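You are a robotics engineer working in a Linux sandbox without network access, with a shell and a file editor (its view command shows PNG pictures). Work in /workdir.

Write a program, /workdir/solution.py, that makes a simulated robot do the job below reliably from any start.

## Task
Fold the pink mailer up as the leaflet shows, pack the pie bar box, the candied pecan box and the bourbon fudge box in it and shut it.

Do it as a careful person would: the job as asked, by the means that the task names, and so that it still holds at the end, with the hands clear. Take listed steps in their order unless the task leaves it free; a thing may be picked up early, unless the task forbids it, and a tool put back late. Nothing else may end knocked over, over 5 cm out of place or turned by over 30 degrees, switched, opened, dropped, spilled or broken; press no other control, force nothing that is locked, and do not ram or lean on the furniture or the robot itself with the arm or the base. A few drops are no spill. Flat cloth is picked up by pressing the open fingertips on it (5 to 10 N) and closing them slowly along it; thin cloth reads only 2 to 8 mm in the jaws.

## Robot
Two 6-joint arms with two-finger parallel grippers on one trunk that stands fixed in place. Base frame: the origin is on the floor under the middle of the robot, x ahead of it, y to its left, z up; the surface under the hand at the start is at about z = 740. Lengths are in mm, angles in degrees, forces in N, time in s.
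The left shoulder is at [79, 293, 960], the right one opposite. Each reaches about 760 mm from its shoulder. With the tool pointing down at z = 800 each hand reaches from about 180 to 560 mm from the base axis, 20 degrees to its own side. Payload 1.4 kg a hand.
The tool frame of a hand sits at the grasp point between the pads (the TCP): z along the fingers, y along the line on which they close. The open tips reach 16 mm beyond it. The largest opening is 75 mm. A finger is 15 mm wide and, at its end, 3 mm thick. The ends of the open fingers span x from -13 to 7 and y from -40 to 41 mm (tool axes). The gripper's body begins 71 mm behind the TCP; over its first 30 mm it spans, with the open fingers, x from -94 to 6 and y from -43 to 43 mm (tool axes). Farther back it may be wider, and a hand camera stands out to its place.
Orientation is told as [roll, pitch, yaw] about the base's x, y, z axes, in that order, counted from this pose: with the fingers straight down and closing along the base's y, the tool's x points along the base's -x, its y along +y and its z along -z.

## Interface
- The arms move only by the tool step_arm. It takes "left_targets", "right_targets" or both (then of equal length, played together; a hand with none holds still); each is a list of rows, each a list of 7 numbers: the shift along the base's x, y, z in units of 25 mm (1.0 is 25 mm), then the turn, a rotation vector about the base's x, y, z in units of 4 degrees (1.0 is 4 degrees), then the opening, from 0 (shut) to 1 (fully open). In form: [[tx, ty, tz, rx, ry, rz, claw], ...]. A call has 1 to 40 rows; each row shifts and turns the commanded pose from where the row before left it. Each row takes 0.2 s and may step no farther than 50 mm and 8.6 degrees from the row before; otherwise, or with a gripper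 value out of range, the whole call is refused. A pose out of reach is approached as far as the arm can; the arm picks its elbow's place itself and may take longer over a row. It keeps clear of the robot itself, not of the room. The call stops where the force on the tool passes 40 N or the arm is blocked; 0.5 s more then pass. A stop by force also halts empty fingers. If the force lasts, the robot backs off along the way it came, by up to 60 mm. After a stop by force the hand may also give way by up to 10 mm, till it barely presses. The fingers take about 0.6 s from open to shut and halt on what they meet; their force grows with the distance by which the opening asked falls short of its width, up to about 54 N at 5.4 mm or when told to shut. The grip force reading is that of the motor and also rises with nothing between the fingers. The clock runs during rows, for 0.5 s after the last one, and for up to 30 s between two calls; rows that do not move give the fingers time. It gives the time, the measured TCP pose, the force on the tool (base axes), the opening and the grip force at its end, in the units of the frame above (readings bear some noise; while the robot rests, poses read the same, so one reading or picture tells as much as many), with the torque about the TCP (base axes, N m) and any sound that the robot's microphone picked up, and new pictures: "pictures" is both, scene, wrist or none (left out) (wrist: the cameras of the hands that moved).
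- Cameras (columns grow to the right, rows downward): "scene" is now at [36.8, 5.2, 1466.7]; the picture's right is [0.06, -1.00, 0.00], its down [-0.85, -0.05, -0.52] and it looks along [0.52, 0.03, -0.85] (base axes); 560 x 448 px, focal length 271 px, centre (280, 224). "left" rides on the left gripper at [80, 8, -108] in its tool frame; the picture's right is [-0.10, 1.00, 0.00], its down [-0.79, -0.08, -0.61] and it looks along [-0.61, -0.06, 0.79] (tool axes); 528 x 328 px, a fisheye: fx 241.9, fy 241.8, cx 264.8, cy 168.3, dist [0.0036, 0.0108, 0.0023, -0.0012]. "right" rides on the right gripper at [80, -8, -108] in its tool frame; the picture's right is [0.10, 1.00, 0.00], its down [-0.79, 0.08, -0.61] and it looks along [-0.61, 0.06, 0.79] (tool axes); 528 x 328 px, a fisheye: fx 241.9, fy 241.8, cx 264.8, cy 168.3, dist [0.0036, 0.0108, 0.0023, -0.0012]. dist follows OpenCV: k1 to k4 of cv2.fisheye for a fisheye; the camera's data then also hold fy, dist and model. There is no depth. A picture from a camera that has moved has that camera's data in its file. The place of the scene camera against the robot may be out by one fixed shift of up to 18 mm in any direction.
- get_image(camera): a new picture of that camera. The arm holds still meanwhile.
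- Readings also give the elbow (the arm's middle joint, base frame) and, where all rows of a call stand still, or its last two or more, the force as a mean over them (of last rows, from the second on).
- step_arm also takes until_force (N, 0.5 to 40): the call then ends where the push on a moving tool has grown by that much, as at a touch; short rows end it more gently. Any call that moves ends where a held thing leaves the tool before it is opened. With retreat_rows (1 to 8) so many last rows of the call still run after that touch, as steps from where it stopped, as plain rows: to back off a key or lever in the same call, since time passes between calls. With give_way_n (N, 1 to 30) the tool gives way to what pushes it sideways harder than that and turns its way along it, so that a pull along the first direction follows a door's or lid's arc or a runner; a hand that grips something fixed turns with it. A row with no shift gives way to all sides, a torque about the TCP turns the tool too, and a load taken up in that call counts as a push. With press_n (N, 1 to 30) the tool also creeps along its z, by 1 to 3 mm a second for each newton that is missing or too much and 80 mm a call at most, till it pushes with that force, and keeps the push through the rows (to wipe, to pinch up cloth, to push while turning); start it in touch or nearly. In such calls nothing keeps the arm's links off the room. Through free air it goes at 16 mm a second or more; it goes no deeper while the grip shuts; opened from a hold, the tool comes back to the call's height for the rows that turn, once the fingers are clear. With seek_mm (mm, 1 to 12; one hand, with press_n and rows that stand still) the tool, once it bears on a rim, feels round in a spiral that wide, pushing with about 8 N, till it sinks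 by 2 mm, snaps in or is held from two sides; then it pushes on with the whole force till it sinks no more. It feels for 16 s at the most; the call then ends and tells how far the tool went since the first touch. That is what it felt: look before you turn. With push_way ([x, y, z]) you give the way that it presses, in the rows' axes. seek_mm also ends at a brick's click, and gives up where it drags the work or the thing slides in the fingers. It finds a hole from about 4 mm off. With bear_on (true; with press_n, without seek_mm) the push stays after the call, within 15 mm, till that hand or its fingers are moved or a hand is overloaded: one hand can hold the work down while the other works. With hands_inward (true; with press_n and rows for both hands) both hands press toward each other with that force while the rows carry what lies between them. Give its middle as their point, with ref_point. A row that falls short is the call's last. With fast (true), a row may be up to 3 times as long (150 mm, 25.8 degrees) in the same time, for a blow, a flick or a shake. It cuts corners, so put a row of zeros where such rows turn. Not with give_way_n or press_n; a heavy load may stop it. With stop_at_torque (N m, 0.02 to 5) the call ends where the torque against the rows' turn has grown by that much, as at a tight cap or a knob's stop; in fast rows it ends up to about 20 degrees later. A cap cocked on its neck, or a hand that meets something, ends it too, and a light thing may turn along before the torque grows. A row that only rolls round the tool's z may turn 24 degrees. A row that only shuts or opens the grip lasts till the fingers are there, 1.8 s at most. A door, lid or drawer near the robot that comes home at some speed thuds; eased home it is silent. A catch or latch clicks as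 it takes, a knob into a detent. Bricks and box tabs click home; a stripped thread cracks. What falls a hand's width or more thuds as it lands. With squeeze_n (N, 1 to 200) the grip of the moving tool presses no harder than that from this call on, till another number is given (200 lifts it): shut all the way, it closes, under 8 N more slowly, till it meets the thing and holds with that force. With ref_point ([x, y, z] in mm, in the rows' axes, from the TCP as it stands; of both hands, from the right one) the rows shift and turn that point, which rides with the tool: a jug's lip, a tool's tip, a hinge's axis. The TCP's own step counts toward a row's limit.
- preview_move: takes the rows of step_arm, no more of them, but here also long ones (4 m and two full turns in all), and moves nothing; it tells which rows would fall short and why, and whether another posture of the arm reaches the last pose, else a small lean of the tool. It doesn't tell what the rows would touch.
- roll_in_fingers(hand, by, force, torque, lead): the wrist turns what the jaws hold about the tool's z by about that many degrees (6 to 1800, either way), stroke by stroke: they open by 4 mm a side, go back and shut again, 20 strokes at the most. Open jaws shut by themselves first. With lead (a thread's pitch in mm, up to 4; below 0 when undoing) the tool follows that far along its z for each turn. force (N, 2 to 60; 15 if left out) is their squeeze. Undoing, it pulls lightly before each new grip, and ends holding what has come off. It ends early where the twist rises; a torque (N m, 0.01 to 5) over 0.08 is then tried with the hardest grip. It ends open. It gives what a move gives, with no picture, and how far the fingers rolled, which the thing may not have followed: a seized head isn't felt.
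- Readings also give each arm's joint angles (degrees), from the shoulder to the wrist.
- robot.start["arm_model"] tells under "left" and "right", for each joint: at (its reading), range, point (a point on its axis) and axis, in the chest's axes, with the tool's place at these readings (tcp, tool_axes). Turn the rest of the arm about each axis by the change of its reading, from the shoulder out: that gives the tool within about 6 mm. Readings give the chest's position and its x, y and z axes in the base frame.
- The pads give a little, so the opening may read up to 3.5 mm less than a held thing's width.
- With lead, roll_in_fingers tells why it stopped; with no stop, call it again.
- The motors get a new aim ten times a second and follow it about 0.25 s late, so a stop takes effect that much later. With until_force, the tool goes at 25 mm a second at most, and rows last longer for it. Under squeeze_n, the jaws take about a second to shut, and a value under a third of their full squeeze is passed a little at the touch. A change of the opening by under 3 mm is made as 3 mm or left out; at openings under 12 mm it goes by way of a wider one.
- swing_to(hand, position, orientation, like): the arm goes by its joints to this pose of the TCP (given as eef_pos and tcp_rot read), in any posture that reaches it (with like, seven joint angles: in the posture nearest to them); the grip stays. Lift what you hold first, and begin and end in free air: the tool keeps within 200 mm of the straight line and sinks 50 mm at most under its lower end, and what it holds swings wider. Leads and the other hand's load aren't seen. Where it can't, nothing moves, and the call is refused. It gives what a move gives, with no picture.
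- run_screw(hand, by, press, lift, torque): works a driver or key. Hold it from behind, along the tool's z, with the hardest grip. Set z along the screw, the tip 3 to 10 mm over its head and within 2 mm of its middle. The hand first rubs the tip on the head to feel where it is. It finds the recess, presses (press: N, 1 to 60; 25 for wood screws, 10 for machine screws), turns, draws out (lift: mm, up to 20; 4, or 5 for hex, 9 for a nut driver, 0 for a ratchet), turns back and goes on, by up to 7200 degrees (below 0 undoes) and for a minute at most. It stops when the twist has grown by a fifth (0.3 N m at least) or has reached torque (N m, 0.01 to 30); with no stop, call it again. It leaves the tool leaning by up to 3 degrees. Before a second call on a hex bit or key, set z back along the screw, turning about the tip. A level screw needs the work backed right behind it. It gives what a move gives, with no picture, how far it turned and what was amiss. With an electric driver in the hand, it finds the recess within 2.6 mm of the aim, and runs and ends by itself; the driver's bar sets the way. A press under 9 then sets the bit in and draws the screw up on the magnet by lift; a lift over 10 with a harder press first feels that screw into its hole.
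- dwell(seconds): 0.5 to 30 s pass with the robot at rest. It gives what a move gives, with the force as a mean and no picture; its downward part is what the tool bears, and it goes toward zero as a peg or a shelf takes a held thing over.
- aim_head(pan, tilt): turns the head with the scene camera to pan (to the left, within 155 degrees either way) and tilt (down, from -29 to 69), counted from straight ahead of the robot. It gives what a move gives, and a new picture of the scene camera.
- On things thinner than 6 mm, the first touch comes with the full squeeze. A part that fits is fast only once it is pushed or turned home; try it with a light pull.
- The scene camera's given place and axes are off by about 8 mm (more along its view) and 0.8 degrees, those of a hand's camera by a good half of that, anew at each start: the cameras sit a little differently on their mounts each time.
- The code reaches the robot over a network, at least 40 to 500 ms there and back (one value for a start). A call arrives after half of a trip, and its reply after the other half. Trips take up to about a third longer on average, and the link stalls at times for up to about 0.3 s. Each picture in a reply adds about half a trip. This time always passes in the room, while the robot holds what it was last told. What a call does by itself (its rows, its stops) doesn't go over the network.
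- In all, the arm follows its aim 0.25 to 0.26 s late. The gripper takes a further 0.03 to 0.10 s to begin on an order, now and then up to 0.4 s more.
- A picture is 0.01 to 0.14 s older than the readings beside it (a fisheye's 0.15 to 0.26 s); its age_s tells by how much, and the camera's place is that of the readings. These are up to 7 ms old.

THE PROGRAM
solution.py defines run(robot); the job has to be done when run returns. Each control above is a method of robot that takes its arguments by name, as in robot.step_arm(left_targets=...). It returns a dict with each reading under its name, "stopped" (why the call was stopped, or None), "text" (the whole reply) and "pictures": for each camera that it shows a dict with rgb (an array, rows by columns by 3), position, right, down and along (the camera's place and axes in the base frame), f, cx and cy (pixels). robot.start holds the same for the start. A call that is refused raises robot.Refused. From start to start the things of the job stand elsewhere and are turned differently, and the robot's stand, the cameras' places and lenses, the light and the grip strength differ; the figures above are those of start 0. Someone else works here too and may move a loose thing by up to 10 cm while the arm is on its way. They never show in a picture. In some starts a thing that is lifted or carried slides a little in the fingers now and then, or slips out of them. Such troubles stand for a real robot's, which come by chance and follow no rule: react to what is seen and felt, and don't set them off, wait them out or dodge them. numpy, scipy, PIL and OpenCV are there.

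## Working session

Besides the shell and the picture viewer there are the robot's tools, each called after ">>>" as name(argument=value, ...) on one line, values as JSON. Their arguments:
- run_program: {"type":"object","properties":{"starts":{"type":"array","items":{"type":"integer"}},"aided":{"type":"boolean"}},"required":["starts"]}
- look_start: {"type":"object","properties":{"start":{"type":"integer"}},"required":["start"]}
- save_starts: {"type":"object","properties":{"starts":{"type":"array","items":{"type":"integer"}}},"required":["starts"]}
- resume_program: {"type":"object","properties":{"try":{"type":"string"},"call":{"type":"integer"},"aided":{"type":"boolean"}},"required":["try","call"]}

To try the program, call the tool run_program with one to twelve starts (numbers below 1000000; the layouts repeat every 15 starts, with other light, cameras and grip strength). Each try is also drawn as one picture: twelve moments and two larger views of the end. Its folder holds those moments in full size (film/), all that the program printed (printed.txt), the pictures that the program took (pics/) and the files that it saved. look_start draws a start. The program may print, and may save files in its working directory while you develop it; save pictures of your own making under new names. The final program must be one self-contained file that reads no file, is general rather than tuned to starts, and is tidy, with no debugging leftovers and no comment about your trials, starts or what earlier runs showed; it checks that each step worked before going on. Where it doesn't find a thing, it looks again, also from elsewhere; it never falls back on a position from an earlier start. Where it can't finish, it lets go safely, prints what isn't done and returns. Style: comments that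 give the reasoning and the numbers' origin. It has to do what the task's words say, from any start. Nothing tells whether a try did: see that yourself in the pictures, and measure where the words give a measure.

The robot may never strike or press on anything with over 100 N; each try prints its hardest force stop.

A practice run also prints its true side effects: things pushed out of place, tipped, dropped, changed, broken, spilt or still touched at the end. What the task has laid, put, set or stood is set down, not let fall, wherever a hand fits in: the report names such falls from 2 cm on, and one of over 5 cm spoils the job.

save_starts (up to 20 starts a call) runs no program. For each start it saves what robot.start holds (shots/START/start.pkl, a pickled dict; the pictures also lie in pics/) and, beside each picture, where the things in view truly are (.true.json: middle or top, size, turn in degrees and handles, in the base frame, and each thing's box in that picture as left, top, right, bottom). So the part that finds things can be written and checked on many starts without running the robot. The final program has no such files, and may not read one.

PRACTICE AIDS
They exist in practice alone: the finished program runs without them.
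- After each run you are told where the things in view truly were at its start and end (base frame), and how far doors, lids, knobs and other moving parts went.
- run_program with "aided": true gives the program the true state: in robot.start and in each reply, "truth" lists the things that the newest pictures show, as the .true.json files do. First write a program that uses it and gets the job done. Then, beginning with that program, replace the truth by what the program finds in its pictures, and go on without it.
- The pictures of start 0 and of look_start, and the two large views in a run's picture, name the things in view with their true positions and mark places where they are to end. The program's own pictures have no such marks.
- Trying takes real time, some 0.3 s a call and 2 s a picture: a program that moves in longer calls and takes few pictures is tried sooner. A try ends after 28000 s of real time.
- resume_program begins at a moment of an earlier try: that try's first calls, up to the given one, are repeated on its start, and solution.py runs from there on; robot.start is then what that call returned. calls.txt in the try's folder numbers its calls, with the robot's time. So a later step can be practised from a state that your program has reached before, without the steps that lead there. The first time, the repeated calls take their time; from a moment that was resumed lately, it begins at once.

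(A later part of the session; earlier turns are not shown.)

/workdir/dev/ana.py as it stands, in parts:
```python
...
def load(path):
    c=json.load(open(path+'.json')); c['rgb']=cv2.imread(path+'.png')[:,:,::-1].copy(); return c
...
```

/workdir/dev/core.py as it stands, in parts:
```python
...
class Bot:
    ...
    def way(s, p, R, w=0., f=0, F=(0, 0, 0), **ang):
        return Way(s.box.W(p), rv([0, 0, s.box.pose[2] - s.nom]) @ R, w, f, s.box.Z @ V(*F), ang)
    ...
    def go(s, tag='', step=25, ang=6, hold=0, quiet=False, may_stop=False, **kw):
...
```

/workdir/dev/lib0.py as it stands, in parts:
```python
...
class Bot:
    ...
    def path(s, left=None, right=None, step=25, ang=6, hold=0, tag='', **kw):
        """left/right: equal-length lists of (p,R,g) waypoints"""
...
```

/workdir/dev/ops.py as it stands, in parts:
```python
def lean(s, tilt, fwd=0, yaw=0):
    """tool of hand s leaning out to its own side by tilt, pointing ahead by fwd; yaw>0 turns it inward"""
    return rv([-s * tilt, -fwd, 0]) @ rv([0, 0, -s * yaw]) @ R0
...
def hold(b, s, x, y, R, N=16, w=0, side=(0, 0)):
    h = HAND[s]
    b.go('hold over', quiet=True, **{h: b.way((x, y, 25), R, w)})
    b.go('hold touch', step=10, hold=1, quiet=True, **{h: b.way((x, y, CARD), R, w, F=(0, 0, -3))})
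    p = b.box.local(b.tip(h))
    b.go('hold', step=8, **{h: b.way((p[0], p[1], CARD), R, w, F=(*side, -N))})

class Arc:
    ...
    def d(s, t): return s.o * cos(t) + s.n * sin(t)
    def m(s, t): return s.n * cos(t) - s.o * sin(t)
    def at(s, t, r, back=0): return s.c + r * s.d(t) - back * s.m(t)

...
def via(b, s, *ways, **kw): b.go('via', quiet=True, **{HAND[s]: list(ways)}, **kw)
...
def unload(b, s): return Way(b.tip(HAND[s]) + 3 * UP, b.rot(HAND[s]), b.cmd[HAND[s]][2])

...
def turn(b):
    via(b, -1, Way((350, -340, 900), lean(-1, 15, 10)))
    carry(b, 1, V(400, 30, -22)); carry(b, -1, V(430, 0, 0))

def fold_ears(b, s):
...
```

```bash
cd /workdir && cat dev/ops.py && cat dev/e17.py
```

```text
def lean(s, tilt, fwd=0, yaw=0):
    """tool of hand s leaning out to its own side by tilt, pointing ahead by fwd; yaw>0 turns it inward"""
    return rv([-s * tilt, -fwd, 0]) @ rv([0, 0, -s * yaw]) @ R0
def wrap(a): return (a + 180) % 360 - 180
def both(f): return {HAND[s]: f(s) for s in (1, -1)}

EDGE = 275
SPOTS = [(x, s * y) for x, y in ((-92, 128), (92, 128), (207, 120), (280, 45), (0, 205), (0, 135), (-95, 55), (190, 45)) for s in (1, -1)]
def drag_tool(s, p): return lean(s, 8 + max(0, 100 - s * p[1]) / 8, np.interp(p[0], [400, 600], [0, 25]))
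def plan_stroke(b, goal):
    p0 = b.box.pose; C = V(50, 0, 0); c0, c1 = b.box.W(C), Box(*goal).W(C); full = wrap(goal[2] - p0[2]) * 1.12
    T = np.linspace(0, 1, 9); best = (-1e9,)
    for turn in {np.clip(full, -m, m) for m in (75, 55, 35, 15)}:
        path = np.array([[c0 + t * (c1 - c0) + rv([0, 0, t * turn]) @ (b.box.W(*p, CARD) - c0) for t in T] for p in SPOTS])
        ok = {s: (path[..., 0].min(1) > max(EDGE + 10, 280)) & (np.linalg.norm(path[..., :2] - (60, s * 300), axis=2).max(1) < 560) & (path[..., 0].max(1) < 580) for s in (1, -1)}
        for i in np.flatnonzero(ok[1]):
            for j in np.flatnonzero(ok[-1]):
                d = path[i] - path[j]; span = np.linalg.norm(d[0])
                score = abs(turn) + min(span, 400) / 3 + d[:, 1].min() / 20
                if d[:, 1].min() > 160 and score > best[0]: best = (score, {1: path[i], -1: path[j]}, turn)
    return best[1], (*(c1 - rv([0, 0, p0[2] + best[2] / 1.12]) @ C)[:2], p0[2] + best[2] / 1.12)
def drag(b, goal, N=6):
    for stroke in range(7):
        if np.linalg.norm(b.box.pose[:2] - goal[:2]) < 18 and abs(wrap(b.box.pose[2] - goal[2])) < 5: return
        P, end = plan_stroke(b, goal)
        W = lambda s, k, F=(0, 0, 0): Way(P[s][k], drag_tool(s, P[s][k]), F=F)
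        b.go('over', quiet=True, **both(lambda s: [W(s, 0).but(25 * UP)]))
        b.go('press', step=10, hold=1, quiet=True, **both(lambda s: W(s, 0, -N * UP)))
        b.blind = 1
        b.go('drag', step=14, hold=1, quiet=True, **both(lambda s: [W(s, k, N * (.5 * unit(P[s][k] - P[s][k - 1]) - UP)) for k in range(1, 9)]))
        b.expect(end)
        b.go('up', step=12, pictures='scene', **both(lambda s: [Way(b.tip(HAND[s]) + z * UP, W(s, 8).R) for z in (3, 35)]))
        b.blind = 0
    raise Halt('drag')

def hold(b, s, x, y, R, N=16, w=0, side=(0, 0)):
    h = HAND[s]
    b.go('hold over', quiet=True, **{h: b.way((x, y, 25), R, w)})
    b.go('hold touch', step=10, hold=1, quiet=True, **{h: b.way((x, y, CARD), R, w, F=(0, 0, -3))})
    p = b.box.local(b.tip(h))
    b.go('hold', step=8, **{h: b.way((p[0], p[1], CARD), R, w, F=(*side, -N))})

class Arc:
    def __init__(s, c, o, n=UP): s.c, s.o, s.n = V(*c), V(*o), V(*n)
    def d(s, t): return s.o * cos(t) + s.n * sin(t)
    def m(s, t): return s.n * cos(t) - s.o * sin(t)
    def at(s, t, r, back=0): return s.c + r * s.d(t) - back * s.m(t)

def catch(b, s, A, r, R, N):
    """outer finger of hand s pushes the flap's edge with N; returns the arc through the fingertip"""
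    h = HAND[s]; e = A.at(0, r); o = A.o; w = 44; f = s
    b.go('edge over', quiet=True, **{h: b.way(e + 11 * o + 15 * UP, R, w, f)})
    b.go('edge touch', step=6, hold=1, **{h: b.way(e + 11 * o, R, w, f, F=(0, 0, -7))})
    z0 = b.tip(h, f)[2] + .15 * b.F(h)[2] - TABLE if not b.dry else 0
    e = e + z0 * UP
    b.go('edge push', step=5, hold=1, **{h: [b.way(e - 4 * o, R, w, f, F=-5 * o - 10 * UP), b.way(e - 5 * o, R, w, f, F=-N * o - 16 * UP)]})
    off = (b.box.local(b.tip(h, f)) - e) @ o
    if not b.dry: print('   z0 %.1f off %.1f dz %.1f' % (z0, off, b.tip(h, f)[2] - TABLE - z0))
    if abs(off + 6) > 12: raise Halt('no catch')
    return Arc(A.c + o * off + z0 * UP, o)

def prise(b, s, name, A0, r, stages, P, N, step, fwd=10):
    """first pass: friction lift of a flat flap"""
    h = HAND[s]; R = rv([0, 0, 10 * s]) @ lean(s, 9, fwd); b.touching = (name,)
    for attempt in range(4):
        A = catch(b, s, A0, r, R, P)
        W = lambda t: b.way(A.at(t, r), R, 44, s, F=-A.d(t) * P + A.m(t) * N * min(1, t / 8))
        for k, T in enumerate(stages):
            b.go('prise', step=step * (1 + k * .7), **{h: [W(t) for t in T]})
            slip = np.linalg.norm(b.tip(h, s) - W(T[-1]).p) > 18
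            if slip: break
        t = T[-1]
        b.go('prise off', step=12, pictures='both', **{h: [b.way(A.at(t, r + 5) + 5 * UP, R, 44, s), b.way(A.at(t, r + 25) + 5 * UP, R, 44, s)]})
        if b.dry or b.box.ang[name] > 2.5: return
    raise Halt('prise')

def via(b, s, *ways, **kw): b.go('via', quiet=True, **{HAND[s]: list(ways)}, **kw)
def rise(b, s, dz=40): return Way(b.tip(HAND[s]) + dz * UP, b.rot(HAND[s]), b.cmd[HAND[s]][2])
def unload(b, s): return Way(b.tip(HAND[s]) + 3 * UP, b.rot(HAND[s]), b.cmd[HAND[s]][2])

def need(b, name, lo):
    if not b.dry and b.box.ang[name] < lo: raise Halt('need ' + name)

def fold_tuck(b):
    RH = lean(1, 25, 8)
    b.go('', quiet=True, right=b.way((320, 0, 40), lean(-1, 10, 10), 44, -1), left=b.way((100, -10, 50), RH))
    hold(b, 1, 102, -10, RH, 17, side=(-3, 0)); b.blind = 1
    prise(b, -1, 'lid', Arc((127, 0, 0), (1, 0, 0)), 181, ((0, 5, 10), (16, 23)), P=9, N=1.7, step=5)
    b.blind = 0; b.touching = ('tuck',)
    A = Arc((251, 0, 1), (1, 0, 0))
    R = lambda t: lean(-1, np.interp(t, [30, 112, 165], [52, 40, 20]), 8)
    def W(t, N=1): return b.way(A.at(t, 42, 2), R(t), 44, -1, F=N * (A.m(t) * 6 - A.d(t) * np.interp(t, [100, 120, 150], [0, 2, 1])), tuck=t)
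    via(b, -1, b.way((335, 0, 40), R(0), 44, -1), b.way((325, 0, 2), R(0), 44, -1), b.way((295, 0, 2), R(0), 44, -1))
    via(b, 1, unload(b, 1), rise(b, 1, 25))
    RH = lean(1, 48, 10); hold(b, 1, 203, 0, RH, 16)
    b.go('tuck', right=[W(t) for t in np.linspace(15, 112, 7)], step=12, hold=1, pictures='both'); need(b, 'tuck', 80)
    via(b, 1, unload(b, 1), b.way((150, 0, 30), RH), b.way((-86, -10, 40), lean(1, 25, 8)))
    b.go('tuck', right=[W(t) for t in (125, 140, 155, 168)], step=10, hold=2, pictures='both')
    b.go('back', right=[W(t, 0) for t in (150, 125, 100)] + [b.way((268, 0, 45), R(90), 44, -1, tuck=84), b.way((285, 0, 90), R(90), 44, -1)], step=15, hold=1, pictures='both')

def fold_back(b):
    RH = lean(1, 25, 8); hold(b, 1, -86, -10, RH, 15)
    b.touching = ('tuck', 'lid', 'bw')
    A = Arc((64, -15, 1), (1, 0, 0)); A2 = Arc((-64, -15, 1), (1, 0, 0))
    R = lambda t: rv([0, 0, np.interp(t, [90, 130], [-18, 0])]) @ lean(-1, np.interp(t, [5, 30, 80, 150], [52, 72, 62, 15]), np.interp(t, [90, 150], [0, 12]))
    def W(t, N=1): r = np.interp(t, [58, 82, 112], [165, 88, 50]); return b.way(A.at(t, r, 4), R(t), F=N * (A.m(t) * 300 / r - A.d(t) * np.interp(t, [105, 125, 150], [0, 1.5, 1])), bw=t)
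    via(b, -1, b.way((290, -15, 40), R(0)), b.way((275, -15, 2), R(0)), b.way((245, -15, 2), R(0))); b.blind = 1
    b.go('rock', right=[b.way(A2.at(t, r), R(t), F=A2.m(t)) for t, r in ((2, 300), (5, 294), (10, 290), (20, 288), (30, 287), (40, 286), (50, 285))], step=12, hold=1, pictures='both'); need(b, 'fw', 20)
    b.go('rock back', right=[b.way(A2.at(t, 290), R(t)) for t in (36, 24, 12, 4)], step=30, pictures='both')
    via(b, 1, unload(b, 1), rise(b, 1, 45), pictures='scene'); b.blind = 0; b.expect(fw=18)
    RH = lean(1, 45, 12); hold(b, 1, -12, 0, RH, 16)
    for T in ((12, 24, 36, 47, 58), (64, 70, 76, 82), (92, 102, 112, 120)):
        b.go(f'crank{T[-1]}', right=[W(t) for t in T], step=14, hold=1, pictures='both'); need(b, 'bw', T[-1] - 30)
    via(b, 1, unload(b, 1), b.way((-120, 0, 65), lean(1, 52, 12)), b.way((-200, 0, 120), lean(1, 30, 5)), pictures='scene')
    b.go(f'crank', right=[W(t) for t in (132, 142, 153)], step=10, hold=2, pictures='both')
    b.go(f'back', right=[W(t, 0) for t in (140, 125, 110, 95, 79)] + [W(79, 0).but(b.box.Z @ V(40, 0, 0))], step=15, hold=1, pictures='both')

def fold_front(b):
    RH = lean(-1, -4, 18)
    via(b, -1, b.way((170, -100, 150), lean(-1, 20, 15)), b.way((150, -130, 250), lean(-1, 10, 10)), b.way((-5, -130, 230), lean(-1, 0, 10)), b.way((-5, -90, 120), RH), b.way((0, -72, 60), RH))
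    hold(b, -1, 0, -72, RH, 17)
    b.touching = ('fw',); Y = 62
    A = Arc((-64, Y, 1), (-1, 0, 0))
    R = lambda t: lean(1, np.interp(t, [30, 118, 150], [52, 38, 22]), 10)
    def W(t, N=1): return b.way(A.at(t, 47, 2), R(t), 44, 1, F=N * (A.m(t) * 6 - A.d(t) * np.interp(t, [100, 120, 150], [0, 2, 1])), fw=t)
    via(b, 1, b.way((-150, Y, 40), R(0), 44, 1), b.way((-142, Y, 3), R(0), 44, 1), b.way((-116, Y, 3), R(0), 44, 1))
    b.go(f'crank', left=[W(t) for t in np.linspace(20, 120, 7)], step=12, hold=1, pictures='both'); need(b, 'fw', 90)
    via(b, -1, unload(b, -1), b.way((-3, -85, 70), RH), b.way((-3, -135, 130), lean(-1, -4, 10)), b.way((20, -150, 250), lean(-1, 5, 8)), b.way((150, -130, 290), lean(-1, 15, 10)), b.way((300, -70, 200), lean(-1, 15, 10)))
    b.go(f'crank', left=[W(t) for t in (132, 143, 153)], step=10, hold=2, pictures='both')
    b.go(f'back', left=[W(t, 0) for t in (140, 120, 100, 80)] + [b.way((-70, Y, 100), R(90), 44, 1, fw=79)], step=15, hold=1, pictures='both')

def carry(b, s, goal):
    need(b, 'fw', 50)
    h = HAND[s]; t = b.box.ang['fw']; A = Arc((-64, 62 * s, 1), (-1, 0, 0)); b.nom = -90; R = lean(1, 90 - t - 2, 5 if s > 0 else 8); b.touching = ('fw',)
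    via(b, s, b.way(A.at(t, 115), R, 40), b.way(A.at(t, 38), R, 40))
    b.go('pinch', hold=2, squeeze_n=25, **{h: b.way(A.at(t, 38), R, 0)})
    p0 = b.box.pose.copy(); ways = []
    for k in np.linspace(0, 1, 7)[1:]:
        b.box.pose = p0 + k * V(*(goal[:2] - p0[:2]), wrap(goal[2] - p0[2])); ways.append(b.way(A.at(t, 38) + 2 * UP, R, 0))
    b.blind = 1; b.go('turn', step=12, ang=4, hold=1, pictures='scene', **{h: ways}); b.blind = 0
    via(b, s, b.here(h).but(w=40), b.here(h).but(w=40), b.way(A.at(t, 115), R, 40), Way((330, s * 260, 900), lean(s, 15)), squeeze_n=200, pictures='scene')
    b.nom = 0

def turn(b):
    via(b, -1, Way((350, -340, 900), lean(-1, 15, 10)))
    carry(b, 1, V(400, 30, -22)); carry(b, -1, V(430, 0, 0))

def fold_ears(b, s):
    h = HAND[s]; n = 'LR'[s < 0]; RH = lean(-s, 20, 28)
    b.go('', quiet=True, **{h: [b.way((-110, s * 190, 150), lean(s, 35, 15)), b.way((-110, s * 170, 40), lean(s, 55, 15))], HAND[-s]: [b.way((-35, -s * 70, 130), RH), b.way((-15, -s * 25, 70), RH)]})
    hold(b, -s, -10, -s * 20, RH, 16)
    for e, wall, ear in ((-1, 'fw', n + 'fe'), (1, 'bw', n + 'be')):
        b.touching = (ear,); t0 = b.box.ang[ear]
        tw = min(90, b.box.ang[wall] + 6); A = Arc((e * (64 + 17 * cos(tw)), s * 100, 3 + 17 * sin(tw)), (0, s, 0), (-e * sin(tw), 0, cos(tw)))
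        def R(t): return rv([0, 0, s * (15 if e < 0 else np.interp(t, [0, 70, 150], [22, 22, 40]))]) @ lean(s, 54)
        def W(t, N=2): return b.way(A.at(t, 44, np.interp(t, [0, 60, 120], [9, 5, 7])) + 3 * UP * (t < 30), R(t), F=A.m(t) * N, **{ear: t})
        start = b.way(A.at(min(t0, 0), 44) + V(e * 32, 0, 0), R(0))
        via(b, s, *([] if e < 0 else [b.way((20, s * 180, 30), R(0)), b.way((92, s * 175, 22), R(0))]), start)
        for T in ((t0, 20, 40, 60, 80), (100, 120, 140, 158)):
            b.go(ear, step=12, hold=1, pictures='both', **{h: [W(t) for t in T]})
        b.go('back', step=18, pictures='both', **{h: [W(t, 0) for t in (140, 120, 100, 80)] + [b.way((e * 20, s * 150, 30), R(80))]})
    b.go('', quiet=True, pictures='scene', **{h: [b.here(h).but(b.box.Z @ V(0, s * 20, 20)), b.way((0, s * 200, 130), lean(s, 30, 15))]})

def crease_side(b, s):
    h = HAND[s]; n = 'LR'[s < 0]; b.touching = (n + 'in', n + 'top', n + 'out'); b.blind = 1
    R1 = lambda tilt, yaw=10: rv([0, 0, yaw * s]) @ lean(s, tilt, 10); P = 12; r = 65
    A = catch(b, s, Arc((0, s * 168, 0), (0, s, 0)), r, R1(9), P)
    W = lambda t: b.way(A.at(t, r), R1(9), 44, s, F=-A.d(t) * P + A.m(t) * 3 * min(1, t / 10))
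    b.go('prise', step=3, **{h: [W(t) for t in (0, 7, 14)]})
    b.go('prise', step=4, pictures='both', **{h: [W(t) for t in (22, 30, 38)]})
    A = Arc(A.c + 4 * A.o, A.o); r = 60
    b.go('prise', step=5, pictures='both', **{h: [W(t) for t in (50, 60, 70)]})
    b.go('prise', step=5, pictures='both', **{h: [W(t) for t in (80, 90, 100)]})
    b.go('off', step=15, pictures='both', **{h: [b.way(A.at(100, r + 8), R1(9), 44, s), b.way(A.at(80, r + 25), R1(9), 44, s), b.way((0, s * 250, 80), R1(20, 0))]})
    flatten(b, s)

def flatten(b, s):
    h = HAND[s]; n = 'LR'[s < 0]; b.touching = (n + 'in', n + 'top', n + 'out'); b.blind = 1
    need(b, n + 'in', 5)
    A = Arc((0, s * 172, 4), (0, s, 0)); R = lambda t: lean(s, np.interp(t, [60, 110], [32, 42]), 10)
    via(b, s, b.way((0, s * 245, 45), R(0)), b.way((0, s * 232, 32), R(0)))
    b.go('edge', step=8, hold=1, pictures='both', **{h: [b.way((0, s * 205, 33), R(0), F=(0, -2 * s, -1)), b.way((0, s * 175, 35), R(90), F=(0, -3 * s, -1))]})
    need(b, n + 'in', 60)
    b.go('fold', step=10, hold=1, pictures='both', **{h: [b.way(A.at(t, 34, 4), R(t), F=A.m(t) * 4) for t in (110, 130, 150)]})
    b.go('fold', step=10, hold=1, pictures='both', **{h: [b.way(A.at(t, 36, 4), R(t), F=A.m(t) * 5) for t in (165, 180)]})
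    need(b, n + 'in', 60)
    b.go('press', step=10, hold=2, pictures='both', **{h: b.way(A.at(180, 38, 4), R(180), F=-12 * UP)})
    b.go('back', step=15, hold=1, pictures='both', **{h: [b.way(A.at(t, 38, 6), R(t)) for t in (160, 135, 110, 85)] + [b.way((0, s * 220, 40), R(90))]})
    b.blind = 0

def lift_side(b, s):
    h = HAND[s]; n = 'LR'[s < 0]; b.touching = (n + 'in', n + 'top', n + 'out'); X = -12
    A = Arc((X, s * 103, 1), (0, s, 0)); R = lambda tilt: lean(s, tilt, 10)
    def W(t, w, up=40): d = 92 + t * .42; return b.way(A.at(t, 70) + up * A.d(d), R(90 - d), w, F=A.m(t) * 3 * (t > 0), **{n + 'out': t, n + 'in': d - t - 11})
    via(b, s, b.way((X, s * 215, 90), R(10), 40), W(0, 40, 85), W(0, 40))
    b.go('pinch', hold=2, squeeze_n=15, **{h: W(0, 0)})
    b.go('lift', step=8, hold=1, pictures='both', **{h: [W(t, 0) for t in (15, 30, 45)]})
    b.go('let go', step=12, pictures='both', squeeze_n=200, **{h: [b.here(h).but(w=40), b.way((X, s * 145, 75), R(0), 60), b.way((X, s * 150, 115), R(5), 60, **{n + 'out': 20, n + 'in': 85})]})

def track(b, s, ways, tag, gain=.8, most=40, **kw):
    """follows the ways one by one; what the fingertip lags is added to the next command"""
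    h = HAND[s]; off = np.zeros(3)
    for w in ways:
        b.go(tag, hold=1, may_stop=True, **{h: w.but(off)}, **kw)
        if b.r['stopped'] and 'held thing' not in b.r['stopped']: raise Halt(tag)
        if b.r['stopped']: b.go(tag, hold=1, may_stop=True, **{h: w.but(off)}, **kw)
        e = w.tcp() - b.pos(h); z = b.rot(h)[:, 2]; e = e - .6 * z * (e @ z)
        off = off + gain * e; off *= min(1, most / max(np.linalg.norm(off), 1e-6))
        if not b.dry: print('    w %.1f g %.0f' % (b.r[h + '_width'], b.r[h + '_gripper_force']), 'err', b.box.Z.T @ (b.pos(h) - w.tcp()))

def roll_side(b, s):
    h = HAND[s]; n = 'LR'[s < 0]; b.touching = (n + 'in', n + 'top', n + 'out'); X = -6
    R = lambda tilt: rv([0, 0, -s * 16 * sin(tilt) * 0]) @ rv([-s * tilt, 0, 0]) @ rv([0, -16, 0]) @ R0; A = Arc((X, s * 103, 1), (0, s, 0))
    via(b, s, b.way((X, s * 225, 90), R(30), 75, s), b.way((X, s * 215, 20), R(50), 75, s), b.way((X, s * 185, 8), R(50), 75, s)); b.blind = 1
    b.go('raise', step=8, hold=1, pictures='both', **{h: [b.way(A.at(t, r, 2), R(50), 75, s, F=A.m(t) * 3 * (t > 10)) for t, r in ((6, 62), (18, 55), (35, 50), (50, 46), (65, 42), (78, 38))]})
    track(b, s, [b.way((X, s * y, z), R(tilt), w, s) for tilt, w, y, z in ((48, 68, 110, 36), (42, 60, 109, 36), (35, 53, 109, 35), (27, 45, 108, 33), (19, 37, 108, 31), (11, 28, 107, 29), (5, 19, 106, 27), (0, 12, 105, 26), (0, 0, 100, 26))], 'roll', step=6, ang=3, pictures='both')
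    b.go('open', pictures='both', **{h: [b.here(h).but(w=40), b.here(h).but(w=40), b.here(h).but(70 * UP, w=40)]})
    b.blind = 0
def job(b):
    roll_side(b, -1)
```

>>> resume_program(try="035_start10", call=99, aided=true)

```text
start 10: the program ran to its end; ended at 253 s after 9 calls; force stops 1, the hardest at 44 N; side effects: pie box right side is still touched; pie box right inner is still touched; picture: runs/036_start10/film.png
truly, at the start (base frame, mm): pink mailer middle [403.0, 2.0, 741.0], turned -95.0 degrees; pie bar box middle [452.0, 451.0, 750.0], turned -39.0 degrees; pink mailer inside top [407.0, 2.0, 743.0], turned -95.0 degrees; candied pecan box middle [526.0, 282.0, 750.0], turned -170.0 degrees; bourbon fudge box middle [488.0, -385.0, 750.0], turned -78.0 degrees; pink mailer left front ear middle [320.0, 139.0, 741.0], turned to -0.0 degrees (shut 90.0, open 0.0); pink mailer left inner wall middle [421.0, 206.0, 741.0], turned to 0.0 degrees (shut 90.0, open 0.0); pink mailer left wall top middle [418.0, 171.0, 741.0], turned to 0.0 degrees (shut 90.0, open 0.0); pink mailer left outer wall middle [415.0, 137.0, 741.0], turned to 0.0 degrees (shut 90.0, open 0.0); pink mailer right front ear middle [297.0, -117.0, 741.0], turned to -0.0 degrees (shut 90.0, open 0.0); pink mailer front wall middle [308.0, 11.0, 741.0], turned to 0.0 degrees (shut 90.0, open 0.0); pink mailer left back ear middle [508.0, 122.0, 741.0], turned to 0.0 degrees (shut 90.0, open 0.0); pink mailer right outer wall middle [390.0, -132.0, 741.0], turned to 0.0 degrees (shut 90.0, open 0.0); pink mailer right wall top middle [387.0, -167.0, 741.0], turned to 0.0 degrees (shut 90.0, open 0.0); pink mailer right inner wall middle [384.0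, -201.0, 741.0], turned to 0.0 degrees (shut 90.0, open 0.0); pink mailer back wall middle [498.0, -7.0, 741.0], turned to -0.0 degrees (shut 90.0, open 0.0)
truly, at the end (base frame, mm): pink mailer middle [434.0, 12.0, 741.0], turned -90.0 degrees; pie bar box middle [452.0, 451.0, 750.0], turned -39.0 degrees; pink mailer inside top [438.0, 12.0, 743.0], turned -90.0 degrees; candied pecan box middle [519.0, 301.0, 750.0], turned 177.0 degrees; bourbon fudge box middle [488.0, -380.0, 750.0], turned -82.0 degrees; pink mailer right wall top middle [434.0, -83.0, 807.0], turned to 1.0 degrees (shut 90.0, open 0.0); pink mailer right inner wall middle [434.0, -51.0, 807.0], turned to 89.4 degrees (shut 90.0, open 0.0); pink mailer right outer wall middle [434.0, -87.0, 773.0], turned to 97.3 degrees (shut 90.0, open 0.0); pink mailer right front ear middle [380.0, -76.0, 780.0], turned to 114.2 degrees (shut 90.0, open 0.0); pink mailer front wall middle [356.0, 12.0, 769.0], turned to 63.6 degrees (shut 90.0, open 0.0); pink mailer right back ear middle [486.0, -80.0, 781.0], turned to 106.4 degrees (shut 90.0, open 0.0); pink mailer left front ear middle [382.0, 119.0, 781.0], turned to 77.4 degrees (shut 90.0, open 0.0); pink mailer back wall middle [512.0, 12.0, 770.0], turned to 64.3 degrees (shut 90.0, open 0.0); pink mailer left back ear middle [486.0, 118.0, 781.0], turned to 77.1 degrees (shut 90.0, open 0.0); pink mailer left outer wall middle [435.0, 147.0, 742.0], turned to 0.1 degrees (shut 90.0, open 0.0); pink mailer right lid wing middle [544.0, -104.0, 859.0], turned to 0.0 degrees (shut 90.0, open 0.0)
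truly, parts that move: pink mailer left front ear turns from 90 (shut) to 0 (open) degrees: -0 at the start, -0 to 77.7 on the way, 77.4 at the end; pink mailer left inner wall turns from 90 (shut) to 0 (open) degrees: 0 at the start, 0 to 0 on the way, 0 at the end; pink mailer left wall top turns from 90 (shut) to 0 (open) degrees: 0 at the start, -0.1 to 0 on the way, -0.1 at the end; pink mailer left outer wall turns from 90 (shut) to 0 (open) degrees: 0 at the start, 0 to 0.1 on the way, 0.1 at the end; pink mailer right front ear turns from 90 (shut) to 0 (open) degrees: -0 at the start, -0 to 114.3 on the way, 114.2 at the end; pink mailer front wall turns from 90 (shut) to 0 (open) degrees: 0 at the start, 0 to 63.6 on the way, 63.6 at the end; pink mailer left back ear turns from 90 (shut) to 0 (open) degrees: 0 at the start, 0 to 77.5 on the way, 77.1 at the end; pink mailer right outer wall turns from 90 (shut) to 0 (open) degrees: 0 at the start, 0 to 97.3 on the way, 97.3 at the end
101 raise r[-9,-86,67]F[2,-5,0] M434,-3,0 Lbe=77 Lfe=78 Rbe=81 Rfe=86 Rin=84 Rout=72 Rtop=10 bw=63 fw=58
102 roll r[-8,-85,62]F[-3,-3,3] M434,-3,0 Lbe=77 Lfe=78 Rbe=83 Rfe=88 Rin=82 Rout=77 Rtop=10 bw=63 fw=59
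    w 68.2 g 1 err [-2.5  2.   0.6]
103 roll r[-9,-83,60]F[-1,-1,-0] M435,-1,0 Lbe=77 Lfe=78 Rbe=87 Rfe=98 Rin=84 Rout=86 Rtop=7 bw=63 fw=59 stopped in row 3 (right hand): the held thing left the tool; the commanded pose is now the measured one
104 roll r[-7,-86,59]F[-4,0,3] M435,-1,0 Lbe=77 Lfe=78 Rbe=87 Rfe=98 Rin=84 Rout=85 Rtop=8 bw=63 fw=60
    w 58.4 g 0 err [0.  2.5 3.2]
105 roll r[-6,-83,57]F[-3,-1,5] M435,-1,0 Lbe=77 Lfe=78 Rbe=94 Rfe=106 Rin=84 Rout=92 Rtop=8 bw=63 fw=61
    w 54.2 g 2 err [1.1 5.8 6.5]
106 roll r[-7,-79,57]F[-4,-6,20] M435,-1,0 Lbe=77 Lfe=78 Rbe=99 Rfe=108 Rin=90 Rout=94 bw=64 fw=62
    w 46.5 g 18 err [-0.2  9.5 12.4]
107 roll r[-10,-79,50]F[-7,-9,34] M435,-1,0 Lbe=77 Lfe=78 Rbe=102 Rfe=110 Rin=93 Rout=96 bw=64 fw=63
    w 43.4 g 52 err [-2.4 11.  11.9]
108 roll r[-8,-79,62]F[-1,-4,14] M434,8,0 Lbe=77 Lfe=78 Rbe=106 Rfe=114 Rin=88 Rout=97 bw=64 fw=64 stopped in row 3 (right hand): the force on the tool passed its limit at 44 N (the readings are from after the stop); the commande
HALT roll
```

```bash
cd /workdir && ./m.py 036 101r 103r 105r 106r 107r 108r 105s 107s 108s c=3
```

```text
(no output)
```

View /workdir/tmp/a.png

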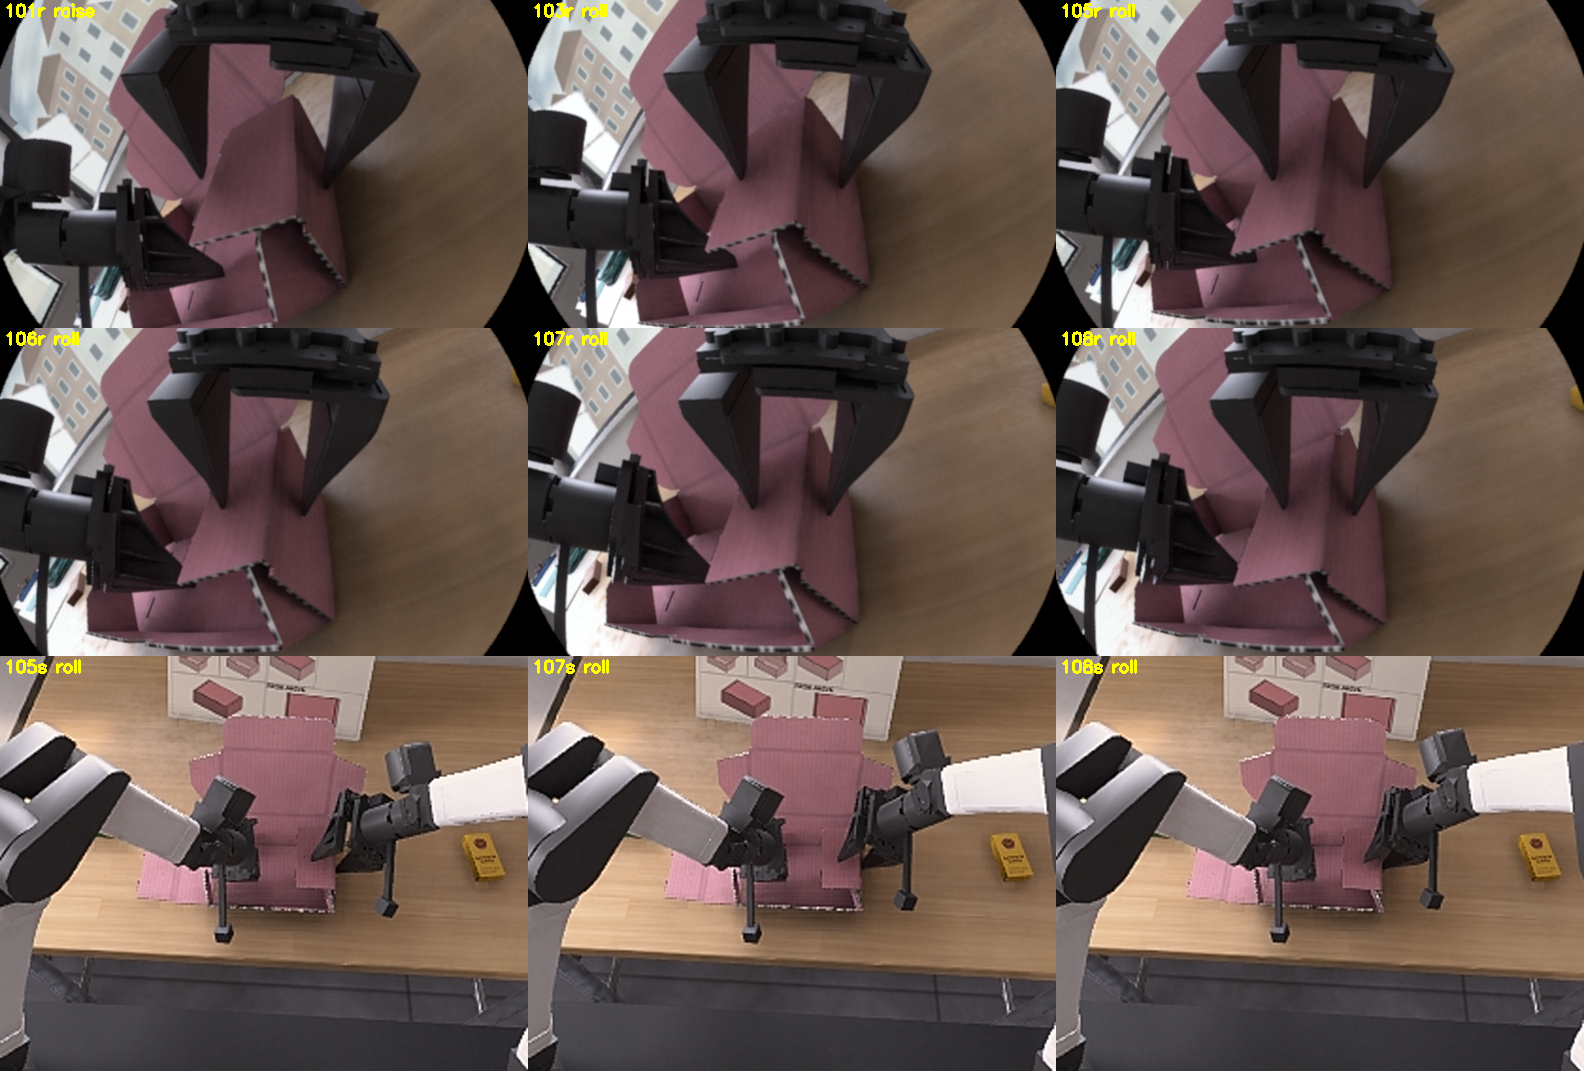

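```bash
cd /workdir
tail -22 runs/027_start10/printed.txt | cut -c1-220; cat dev/dry.py; cat dev/res.py; python3 - <<'E'
import json
t=json.load(open('/workdir/shots/10/pics/000_scene.true.json')) if __import__('os').path.exists('/workdir/shots/10/pics/000_scene.true.json') else None
import glob;print(glob.glob('/workdir/shots/10/*'),glob.glob('/workdir/shots/10/pics/*'))
if t:
    for x in (t if isinstance(t,list) else t['things']): print(x)
E
```

```text
13 hold l[-3,-3,1]F[2,3,20] M394,22,-88 
15 edge touch r[298,0,4]F[-1,-1,7] M394,22,-88 
16 edge push r[287,-0,3]F[2,-8,9] M394,22,-88 
   z0 2.0 off 1.3 dz -1.5
17 prise r[276,1,63]F[1,-7,-0] M394,22,-88 bw=7 lid=8 tuck=2
18 prise r[249,1,126]F[-0,-5,-1] M394,22,-88 bw=13 lid=20 tuck=6
19 prise r[244,1,133]F[-1,-5,-0] M394,22,-88 bw=13 lid=23 tuck=6
20 prise off r[271,4,152]F[0,1,-1] M394,22,-88 
25 hold l[-87,-13,1]F[2,2,13] M394,22,-88 bw=2 lid=10
26 rock r[205,-15,218]F[4,-4,-1] M394,28,-88,t25 bw=11 fw=24 lid=17 tuck=2
27 rock back r[271,-16,14]F[-2,1,2] M394,22,-88,t4 fw=4 lid=8
31 hold l[-10,-4,1]F[1,5,19] M394,22,-88 bw=4 fw=5 lid=11
32 crank58 r[183,-16,184]F[2,-3,-2] M394,22,-88 bw=42 fw=5 lid=22 tuck=4
33 crank82 r[78,-18,91]F[-2,-3,1] M394,22,-88 bw=77 fw=5 lid=13
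34 crank122 r[18,-16,79]F[-3,-3,3] M394,22,-88 bw=117 fw=5 lid=13
36 crank r[-12,-16,50]F[-2,-4,10] M394,23,-88 Lbe=-8 Rbe=-8 bw=141 fw=5 lid=27
37 back r[120,-16,86]F[-0,1,-2] M394,25,-88 bw=72 fw=5 lid=10
41 hold r[17,-73,4]F[-0,-0,25] M394,25,-88 bw=72 fw=5 lid=10
43 crank l[-28,46,36]F[-2,7,19] M398,16,267 bw=71 fw=124 lid=10
44 back l[-65,48,92]F[-0,0,-2] M399,16,267 bw=71 fw=64 lid=10
# dry run: python3 dev/dry.py START [log.pkl call]  -- ideal arms, reports reach, arm-arm, plate and card clearance
import sys, pickle, numpy as np, cv2
from scipy.spatial import cKDTree
ns = {}; exec(open('solution.py').read(), ns)
V, rv, rpy, torpy, Arm, PANELS = (ns[k] for k in 'V rv rpy torpy Arm PANELS'.split())
def boxpts(lo, hi, st=8):
    g = np.stack(np.meshgrid(*[np.linspace(a, b, max(2, int((b - a) / st) + 1)) for a, b in zip(lo, hi)], indexing='ij'), -1).reshape(-1, 3)
    return g[((g == lo) | (g == hi)).any(1)]
def cyl(a, b, r, st=9):
    a, b = V(*a), V(*b); d = (b - a) / np.linalg.norm(b - a); e = np.cross(d, [.3, .5, .8]); e /= np.linalg.norm(e); f = np.cross(d, e)
    t = np.linspace(0, 2 * np.pi, int(2 * np.pi * r / st), endpoint=False)
    ring = r * (np.cos(t)[:, None] * e + np.sin(t)[:, None] * f)
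    return np.vstack([p + ring for p in np.linspace(a, b, max(2, int(np.linalg.norm(b - a) / st)))])
def finger(d0, d1):
    o = []
    for d in np.arange(d0, d1, 3.5):
        th = np.interp(d, [0, 25, 50, 70], [2, 12, 25, 27]); x0 = np.interp(d, [0, 50, 68], [-5, -55, -94])
        o += [(x, y, 16 - d) for x in np.linspace(x0, 8, int((8 - x0) / 4) + 2) for y in (0, th)] + [(x, y, 16 - d) for x in (x0, 8) for y in np.linspace(0, th, int(th / 4) + 2)]
    return np.array(o)
FT, FM = finger(0, 18), finger(18, 70); CAR = boxpts((-94, 0, -66), (10, 27, -54), 5)
BODY = np.vstack([boxpts((-94, -43, -86), (10, 43, -56), 5), cyl((-44, 0, -86), (-44, 0, -190), 30, 5)])
def parts(h, A, q, w):
    p, R, pts, axs = A.fk(q); cy = 8 if h == 'left' else -8
    two = lambda P: np.vstack([P + (0, w / 2, 0), P * (1, -1, 1) - (0, w / 2, 0)])
    o = {'tip': two(FT), 'finger': two(FM), 'body': np.vstack([two(CAR), BODY]), 'cam': np.vstack([boxpts((70, cy - 14, -136), (102, cy + 14, -106), 5), cyl((-14, 0, -124), (75, cy, -122), 5, 5)])}
    o = {k: v @ R.T + p for k, v in o.items()}
    a = axs[4] * np.sign(axs[4] @ (pts[4] - pts[3])); c = pts[4] - a * ((pts[4] - pts[3]) @ a)
    o['wrist'] = np.vstack([cyl(c + 35 * a, c + 100 * a, 32), cyl(pts[3] - 40 * axs[3], pts[3] + 40 * axs[3], 36), cyl(pts[3], c + 50 * a, 25)])
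    o['arm'] = cyl(pts[2], pts[3], 38, 14)
    return o
def panel_dist(box, P):
    out = {}; L = (P - box.W(0, 0, 0)) @ box.Z
    for k, (R, t) in box.frames().items():
        Q = (L - t) @ R; near = abs(Q[:, 2]) < 12
        if not near.any(): continue
        Q = Q[near]; poly = np.array(PANELS[k][3], float); a = poly; b = np.roll(poly, -1, 0); e = b - a
        u = np.clip(((Q[:, None, :2] - a) * e).sum(-1) / (e * e).sum(-1), 0, 1); d = np.linalg.norm(Q[:, None, :2] - a - u[..., None] * e, axis=-1).min(1)
        y = Q[:, None, 1]; cr = ((a[:, 1] > y) != (b[:, 1] > y)) & (Q[:, None, 0] < a[:, 0] + (y - a[:, 1]) / (e[:, 1] + 1e-9) * e[:, 0])
        d[cr.sum(1) % 2 == 1] = 0; out[k] = np.hypot(d, Q[:, 2]).min()
    return out
class Fake:
    dry = True
    class Refused(Exception): pass
    def __init__(s, st):
        s.start = st; s.r = dict(st); s.A = {h: Arm(st, h) for h in ('left', 'right')}; s.t = 0; s.last = {}
        s.c = {h: [V(*st[h + '_eef_pos']), rpy(*st[h + '_tcp_rot']), np.array(st[h + '_joint angles'])[s.A[h].use], st[h + '_width']] for h in s.A}
    def step_arm(s, **kw):
        rows = {h: kw[h + '_targets'] for h in s.A if h + '_targets' in kw}; msg = {}
        def rep(k, v, i):
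            if k not in msg or v < msg[k][0]: msg[k] = (v, i)
        n = len(next(iter(rows.values()))); s.t += .2 * n + .8
        for i in range(n):
            if i < len(kw.get('angs', [])): s.bot.box.ang.update(kw['angs'][i])
            for h, r in rows.items():
                c = s.c[h]; r = np.array(r[i]); assert np.linalg.norm(r[:3]) <= 2 and np.linalg.norm(r[3:6]) <= 2.15
                c[0] = c[0] + 25 * r[:3]; c[1] = rv(4 * r[3:6]) @ c[1]; c[3] = 75 * r[6]; c[2], e = s.A[h].ik(c[0], c[1], c[2])
                if e > 1: rep(h[0] + ' REACH', -e, f'{i} q={c[2].round()}')
                m = np.minimum(c[2] - s.A[h].lim[:, 0], s.A[h].lim[:, 1] - c[2]) - V(0, 0, 15, 0, 0, 0)
                if m.min() < 5: rep(f'{h[0]} lim{m.argmin()}={s.c[h][2][m.argmin()] // 20 * 20:.0f}', m.min(), i)
            P = {h: parts(h, s.A[h], s.c[h][2], s.c[h][3]) for h in s.A}
            al = {h: np.vstack(list(P[h].values()))[::3] for h in P}
            d = cKDTree(al['left']).query(al['right'], distance_upper_bound=40)[0].min()
            if d < 30: rep('ARMS', d, i)
            for h in s.A:
                Q = al[h]; d = np.linalg.norm(np.maximum(0, np.c_[Q[:, 0] - 160, abs(Q[:, 1]) - 400, abs(Q[:, 2] - 870) - 25]), axis=1).min()
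                if d < 20: rep(h[0] + ' PLATE', d, i)
                for k, Q in P[h].items():
                    if k != 'tip':
                        if k != 'finger' and Q[:, 2].min() < 750: rep(f'{h[0]} {k}-table', Q[:, 2].min() - 740, i)
                    if hasattr(s.bot, 'box') and not getattr(s.bot, 'blind', 0):
                        for pn, d in panel_dist(s.bot.box, Q).items():
                            if d < (3 if k in ('tip', 'finger') else 8) and not (k == 'tip' and Q[:, 2].min() < 747 or k in ('tip', 'finger') and pn in getattr(s.bot, 'touching', ())): rep(f'{h[0]} {k}-{pn}', d, i)
        new = {k: v for k, v in msg.items() if s.last.get(k, (99,))[0] > v[0] + .5}; s.last = msg
        if new: print('  !', s.bot.n + 1, s.bot.tag, '; '.join(f'{k} {v:.0f}@{i}' for k, (v, i) in new.items()), f'/{n}')
        if any('REACH' in k and v < -8 for k, (v, i) in msg.items()): sys.exit()
        r = dict(s.r); r['text'] = ''; r['stopped'] = None
        for h in s.A:
            p, R, q, w = s.c[h]; r[h + '_eef_pos'] = p; r[h + '_tcp_rot'] = torpy(R); r[h + '_width'] = w; r[h + '_joint angles'] = np.insert(q, 2, 0); r[h + '_ft_force'] = V(0, 0, 0)
        s.r = r; return r
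    def get_image(s, camera): return {'pictures': {}}
    def dwell(s, seconds): return s.r
    def aim_head(s, **k): return s.r
if __name__ == '__main__':
    import json
    st = pickle.load(open(f'shots/{sys.argv[1]}/start.pkl', 'rb'))
    st['truth'] = json.load(open(f'shots/{sys.argv[1]}/pics/000_scene.true.json'))['things']
    if len(sys.argv) > 2:
        import glob
        for r in pickle.load(open(glob.glob(f'runs/{int(sys.argv[2]):03d}_*')[0] + '/log.pkl', 'rb')):
            if r['n'] <= int(sys.argv[3]) and 'left_eef_pos' in r:
                tr = {t['name']: t for t in st['truth'] + r.get('truth', [])}; st.update(r); st['truth'] = list(tr.values())
    f = Fake(st); ns['run'](f); print('time', round(f.t))
# prints the RESUME literal for RUN CALL
import sys, glob, pickle, numpy as np
ns = {}; exec(open('dev/core.py').read(), ns)
L = pickle.load(open(glob.glob(f'runs/{int(sys.argv[1]):03d}_*')[0] + '/log.pkl', 'rb'))
T = {}; R = {'ang': {}}
for l in open(glob.glob(f'runs/{int(sys.argv[1]):03d}_*')[0] + '/solution.py'):
    if l.startswith('RESUME = {'): R = eval(l[9:]); T = R['T']
for r in L:
    if r['n'] > int(sys.argv[2]): break
    for t in r.get('truth', []):
        if t['name'] == 'pink mailer': R['pose'] = [*t['centre'][:2], (t['yaw'] + 270) % 360 - 180]
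        elif 'now' in t: R['ang'][ns['SHORT'][t['name'][12:]]] = t['now']
        elif not t['name'].startswith('pink'): T[t['name']] = t
    if 'cmd' in r: R['cmd'] = {h: [np.array(c[0]).tolist(), np.array(c[1]).tolist(), float(c[2])] for h, c in r['cmd'].items()}
R['n'] = int(sys.argv[2]); R['T'] = T
print('RESUME =', R)
['/workdir/shots/10/start.pkl', '/workdir/shots/10/pics'] ['/workdir/shots/10/pics/000_scene.png', '/workdir/shots/10/pics/000_left.json', '/workdir/shots/10/pics/000_left.png', '/workdir/shots/10/pics/000_scene.json', '/workdir/shots/10/pics/000_scene.true.json', '/workdir/shots/10/pics/000_right.true.json', '/workdir/shots/10/pics/000_right.png', '/workdir/shots/10/pics/000_left.true.json', '/workdir/shots/10/pics/000_right.json']
{'name': 'pink mailer', 'centre': [403.0, 2.0, 741.0], 'size': [206.0, 128.0, 3.0], 'yaw': -95.0, 'tilt': 0, 'foot_top_z': [740.0, 743.0], 'box': [248, 214, 316, 257]}
{'name': 'pie bar box', 'centre': [452.0, 451.0, 750.0], 'size': [46.0, 90.0, 20.0], 'yaw': -39.0, 'tilt': 0, 'foot_top_z': [740.0, 760.0], 'box': [139, 201, 165, 227]}
{'name': 'pink mailer inside', 'top': [407.0, 2.0, 743.0], 'size': [162.0, 101.0], 'yaw': -95.0}
{'name': 'candied pecan box', 'centre': [526.0, 282.0, 750.0], 'size': [46.0, 90.0, 20.0], 'yaw': -170.0, 'tilt': 0, 'foot_top_z': [740.0, 760.0], 'box': [192, 191, 214, 207]}
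{'name': 'bourbon fudge box', 'centre': [488.0, -385.0, 750.0], 'size': [46.0, 90.0, 20.0], 'yaw': -78.0, 'tilt': 0, 'foot_top_z': [740.0, 760.0], 'box': [385, 204, 410, 230]}
{'name': 'pink mailer left front ear', 'centre': [320.0, 139.0, 741.0], 'handles': [[327.0, 162.0, 741.0]], 'moves': 'turns', 'axis': [1.0, -0.09, 0.0], 'pivot': [316.0, 111.0, 741.0], 'now': -0.0, 'shut_open': [90.0, 0.0], 'box': [228, 246, 249, 266]}
{'name': 'pink mailer left inner wall', 'centre': [421.0, 206.0, 741.0], 'handles': [[423.0, 229.0, 741.0]], 'moves': 'turns', 'axis': [1.0, -0.09, 0.0], 'pivot': [418.0, 175.0, 741.0], 'now': 0.0, 'shut_open': [90.0, 0.0], 'box': [209, 211, 236, 244]}
{'name': 'pink mailer left wall top', 'centre': [418.0, 171.0, 741.0], 'moves': 'turns', 'axis': [1.0, -0.09, 0.0], 'pivot': [418.0, 168.0, 741.0], 'now': 0.0, 'shut_open': [90.0, 0.0], 'box': [228, 212, 238, 244]}
{'name': 'pink mailer left outer wall', 'centre': [415.0, 137.0, 741.0], 'moves': 'turns', 'axis': [1.0, -0.09, 0.0], 'pivot': [412.0, 105.0, 741.0], 'now': 0.0, 'shut_open': [90.0, 0.0], 'box': [229, 212, 256, 248]}
{'name': 'pink mailer right front ear', 'centre': [297.0, -117.0, 741.0], 'handles': [[299.0, -141.0, 741.0]], 'moves': 'turns', 'axis': [-1.0, 0.09, 0.0], 'pivot': [298.0, -88.0, 741.0], 'now': -0.0, 'shut_open': [90.0, 0.0], 'box': [310, 257, 331, 276]}
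{'name': 'pink mailer front wall', 'centre': [308.0, 11.0, 741.0], 'moves': 'turns', 'axis': [0.09, 1.0, 0.0], 'pivot': [339.0, 8.0, 741.0], 'now': 0.0, 'shut_open': [90.0, 0.0], 'box': [245, 248, 312, 275]}
{'name': 'pink mailer left back ear', 'centre': [508.0, 122.0, 741.0], 'handles': [[506.0, 145.0, 741.0]], 'moves': 'turns', 'axis': [1.0, -0.09, 0.0], 'pivot': [508.0, 93.0, 741.0], 'now': 0.0, 'shut_open': [90.0, 0.0], 'box': [241, 199, 260, 214]}
{'name': 'pink mailer right outer wall', 'centre': [390.0, -132.0, 741.0], 'moves': 'turns', 'axis': [-1.0, 0.09, 0.0], 'pivot': [393.0, -101.0, 741.0], 'now': 0.0, 'shut_open': [90.0, 0.0], 'box': [313, 222, 332, 260]}
{'name': 'pink mailer right wall top', 'centre': [387.0, -167.0, 741.0], 'moves': 'turns', 'axis': [-1.0, 0.09, 0.0], 'pivot': [387.0, -163.0, 741.0], 'now': 0.0, 'shut_open': [90.0, 0.0]}
{'name': 'pink mailer right inner wall', 'centre': [384.0, -201.0, 741.0], 'handles': [[382.0, -224.0, 741.0]], 'moves': 'turns', 'axis': [-1.0, 0.09, 0.0], 'pivot': [387.0, -170.0, 741.0], 'now': 0.0, 'shut_open': [90.0, 0.0], 'box': [339, 229, 356, 261]}
{'name': 'pink mailer back wall', 'centre': [498.0, -7.0, 741.0], 'moves': 'turns', 'axis': [-0.09, -1.0, 0.0], 'pivot': [466.0, -4.0, 741.0], 'now': -0.0, 'shut_open': [90.0, 0.0], 'box': [257, 200, 315, 222]}
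```

```bash
cd /workdir && cat > dev/e18.py <<'E'
def over_front(b):
    RH = lean(-1, -4, 18)
    b.go('', quiet=True, left=[b.way((-100, 55, 110), lean(1, 40, 10), 20), b.way((-150, 55, 50), lean(1, 45, 10), 0)], right=[b.way((150, -130, 290), lean(-1, 10, 10)), b.way((-5, -130, 230), lean(-1, 0, 10)), b.way((5, -90, 120), RH), b.way((10, -72, 60), RH)])
    hold(b, -1, 12, -72, RH, 17)
    b.touching = ('fw',); Y = 55
    A = Arc((-64, Y, 1), (-1, 0, 0))
    R = lambda t: lean(1, np.interp(t, [30, 118, 160], [52, 38, 28]), 10)
    def W(t, N=1): return b.way(A.at(t, 47, 4), R(t), F=N * (A.m(t) * 6 - A.d(t) * np.interp(t, [100, 120, 150], [0, 2, 1])), fw=t)
    b.go(f'crank', left=[W(t) for t in (55, 75, 95, 110, 125)], step=14, hold=1, pictures='both')
    b.go(f'crank', left=[W(t) for t in (138, 150, 160)], step=10, hold=2, pictures='both')
    b.go(f'crank', left=[W(t, 1.8) for t in (163,)], step=10, hold=2, pictures='both')
    b.go(f'back', left=[W(t, 0) for t in (145, 125, 105, 85)] + [b.way((-85, Y, 100), R(90), fw=86)], step=15, hold=1, pictures='both')
    via(b, -1, unload(b, -1), b.way((5, -85, 70), RH), b.way((-3, -135, 130), lean(-1, -4, 10)), b.way((20, -150, 250), lean(-1, 5, 8)), b.way((150, -130, 290), lean(-1, 15, 10)), b.way((300, -70, 200), lean(-1, 15, 10)))
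def job(b):
    over_front(b); turn(b); fold_ears(b, 1); fold_ears(b, -1)
E
cat dev/e13.py dev/e14.py dev/e15.py; ./mk e18 10 27 44
```

```text
def job(b):
    b.nom = -90
    fold_back(b); fold_front(b)
def job(b):
    b.nom = -90
    fold_tuck(b); fold_back(b); fold_front(b); turn(b); fold_ears(b, 1)
    via(b, -1, unload(b, -1), b.way((-35, -50, 120), lean(-1, 20, 28))); fold_ears(b, -1)
def job(b):
    b.nom = -90
    via(b, -1, unload(b, -1), b.way((5, -80, 100), lean(-1, 0, 20)), b.way((0, -110, 220), lean(-1, 0, 12)), b.way((100, -110, 310), lean(-1, 15, 12)), b.way((300, -70, 200), lean(-1, 15, 10)))
    turn(b); fold_ears(b, 1)
    via(b, -1, unload(b, -1), b.way((-35, -50, 120), lean(-1, 20, 28))); fold_ears(b, -1)
  ! 45  r PLATE 1@2; r body-lid 0@3; r body-tuck 0@6; r body-Rwing 0@3; r finger-lid 0@4; r finger-tuck 0@8; r finger-Rwing 0@5; l REACH -176@17 q=[ 20.  71.  26.  81.  69. -79.]; l lim3=80 0@7; r tip-lid 2@7; r tip-Rwing 0@7; r lim5=100 0@
```

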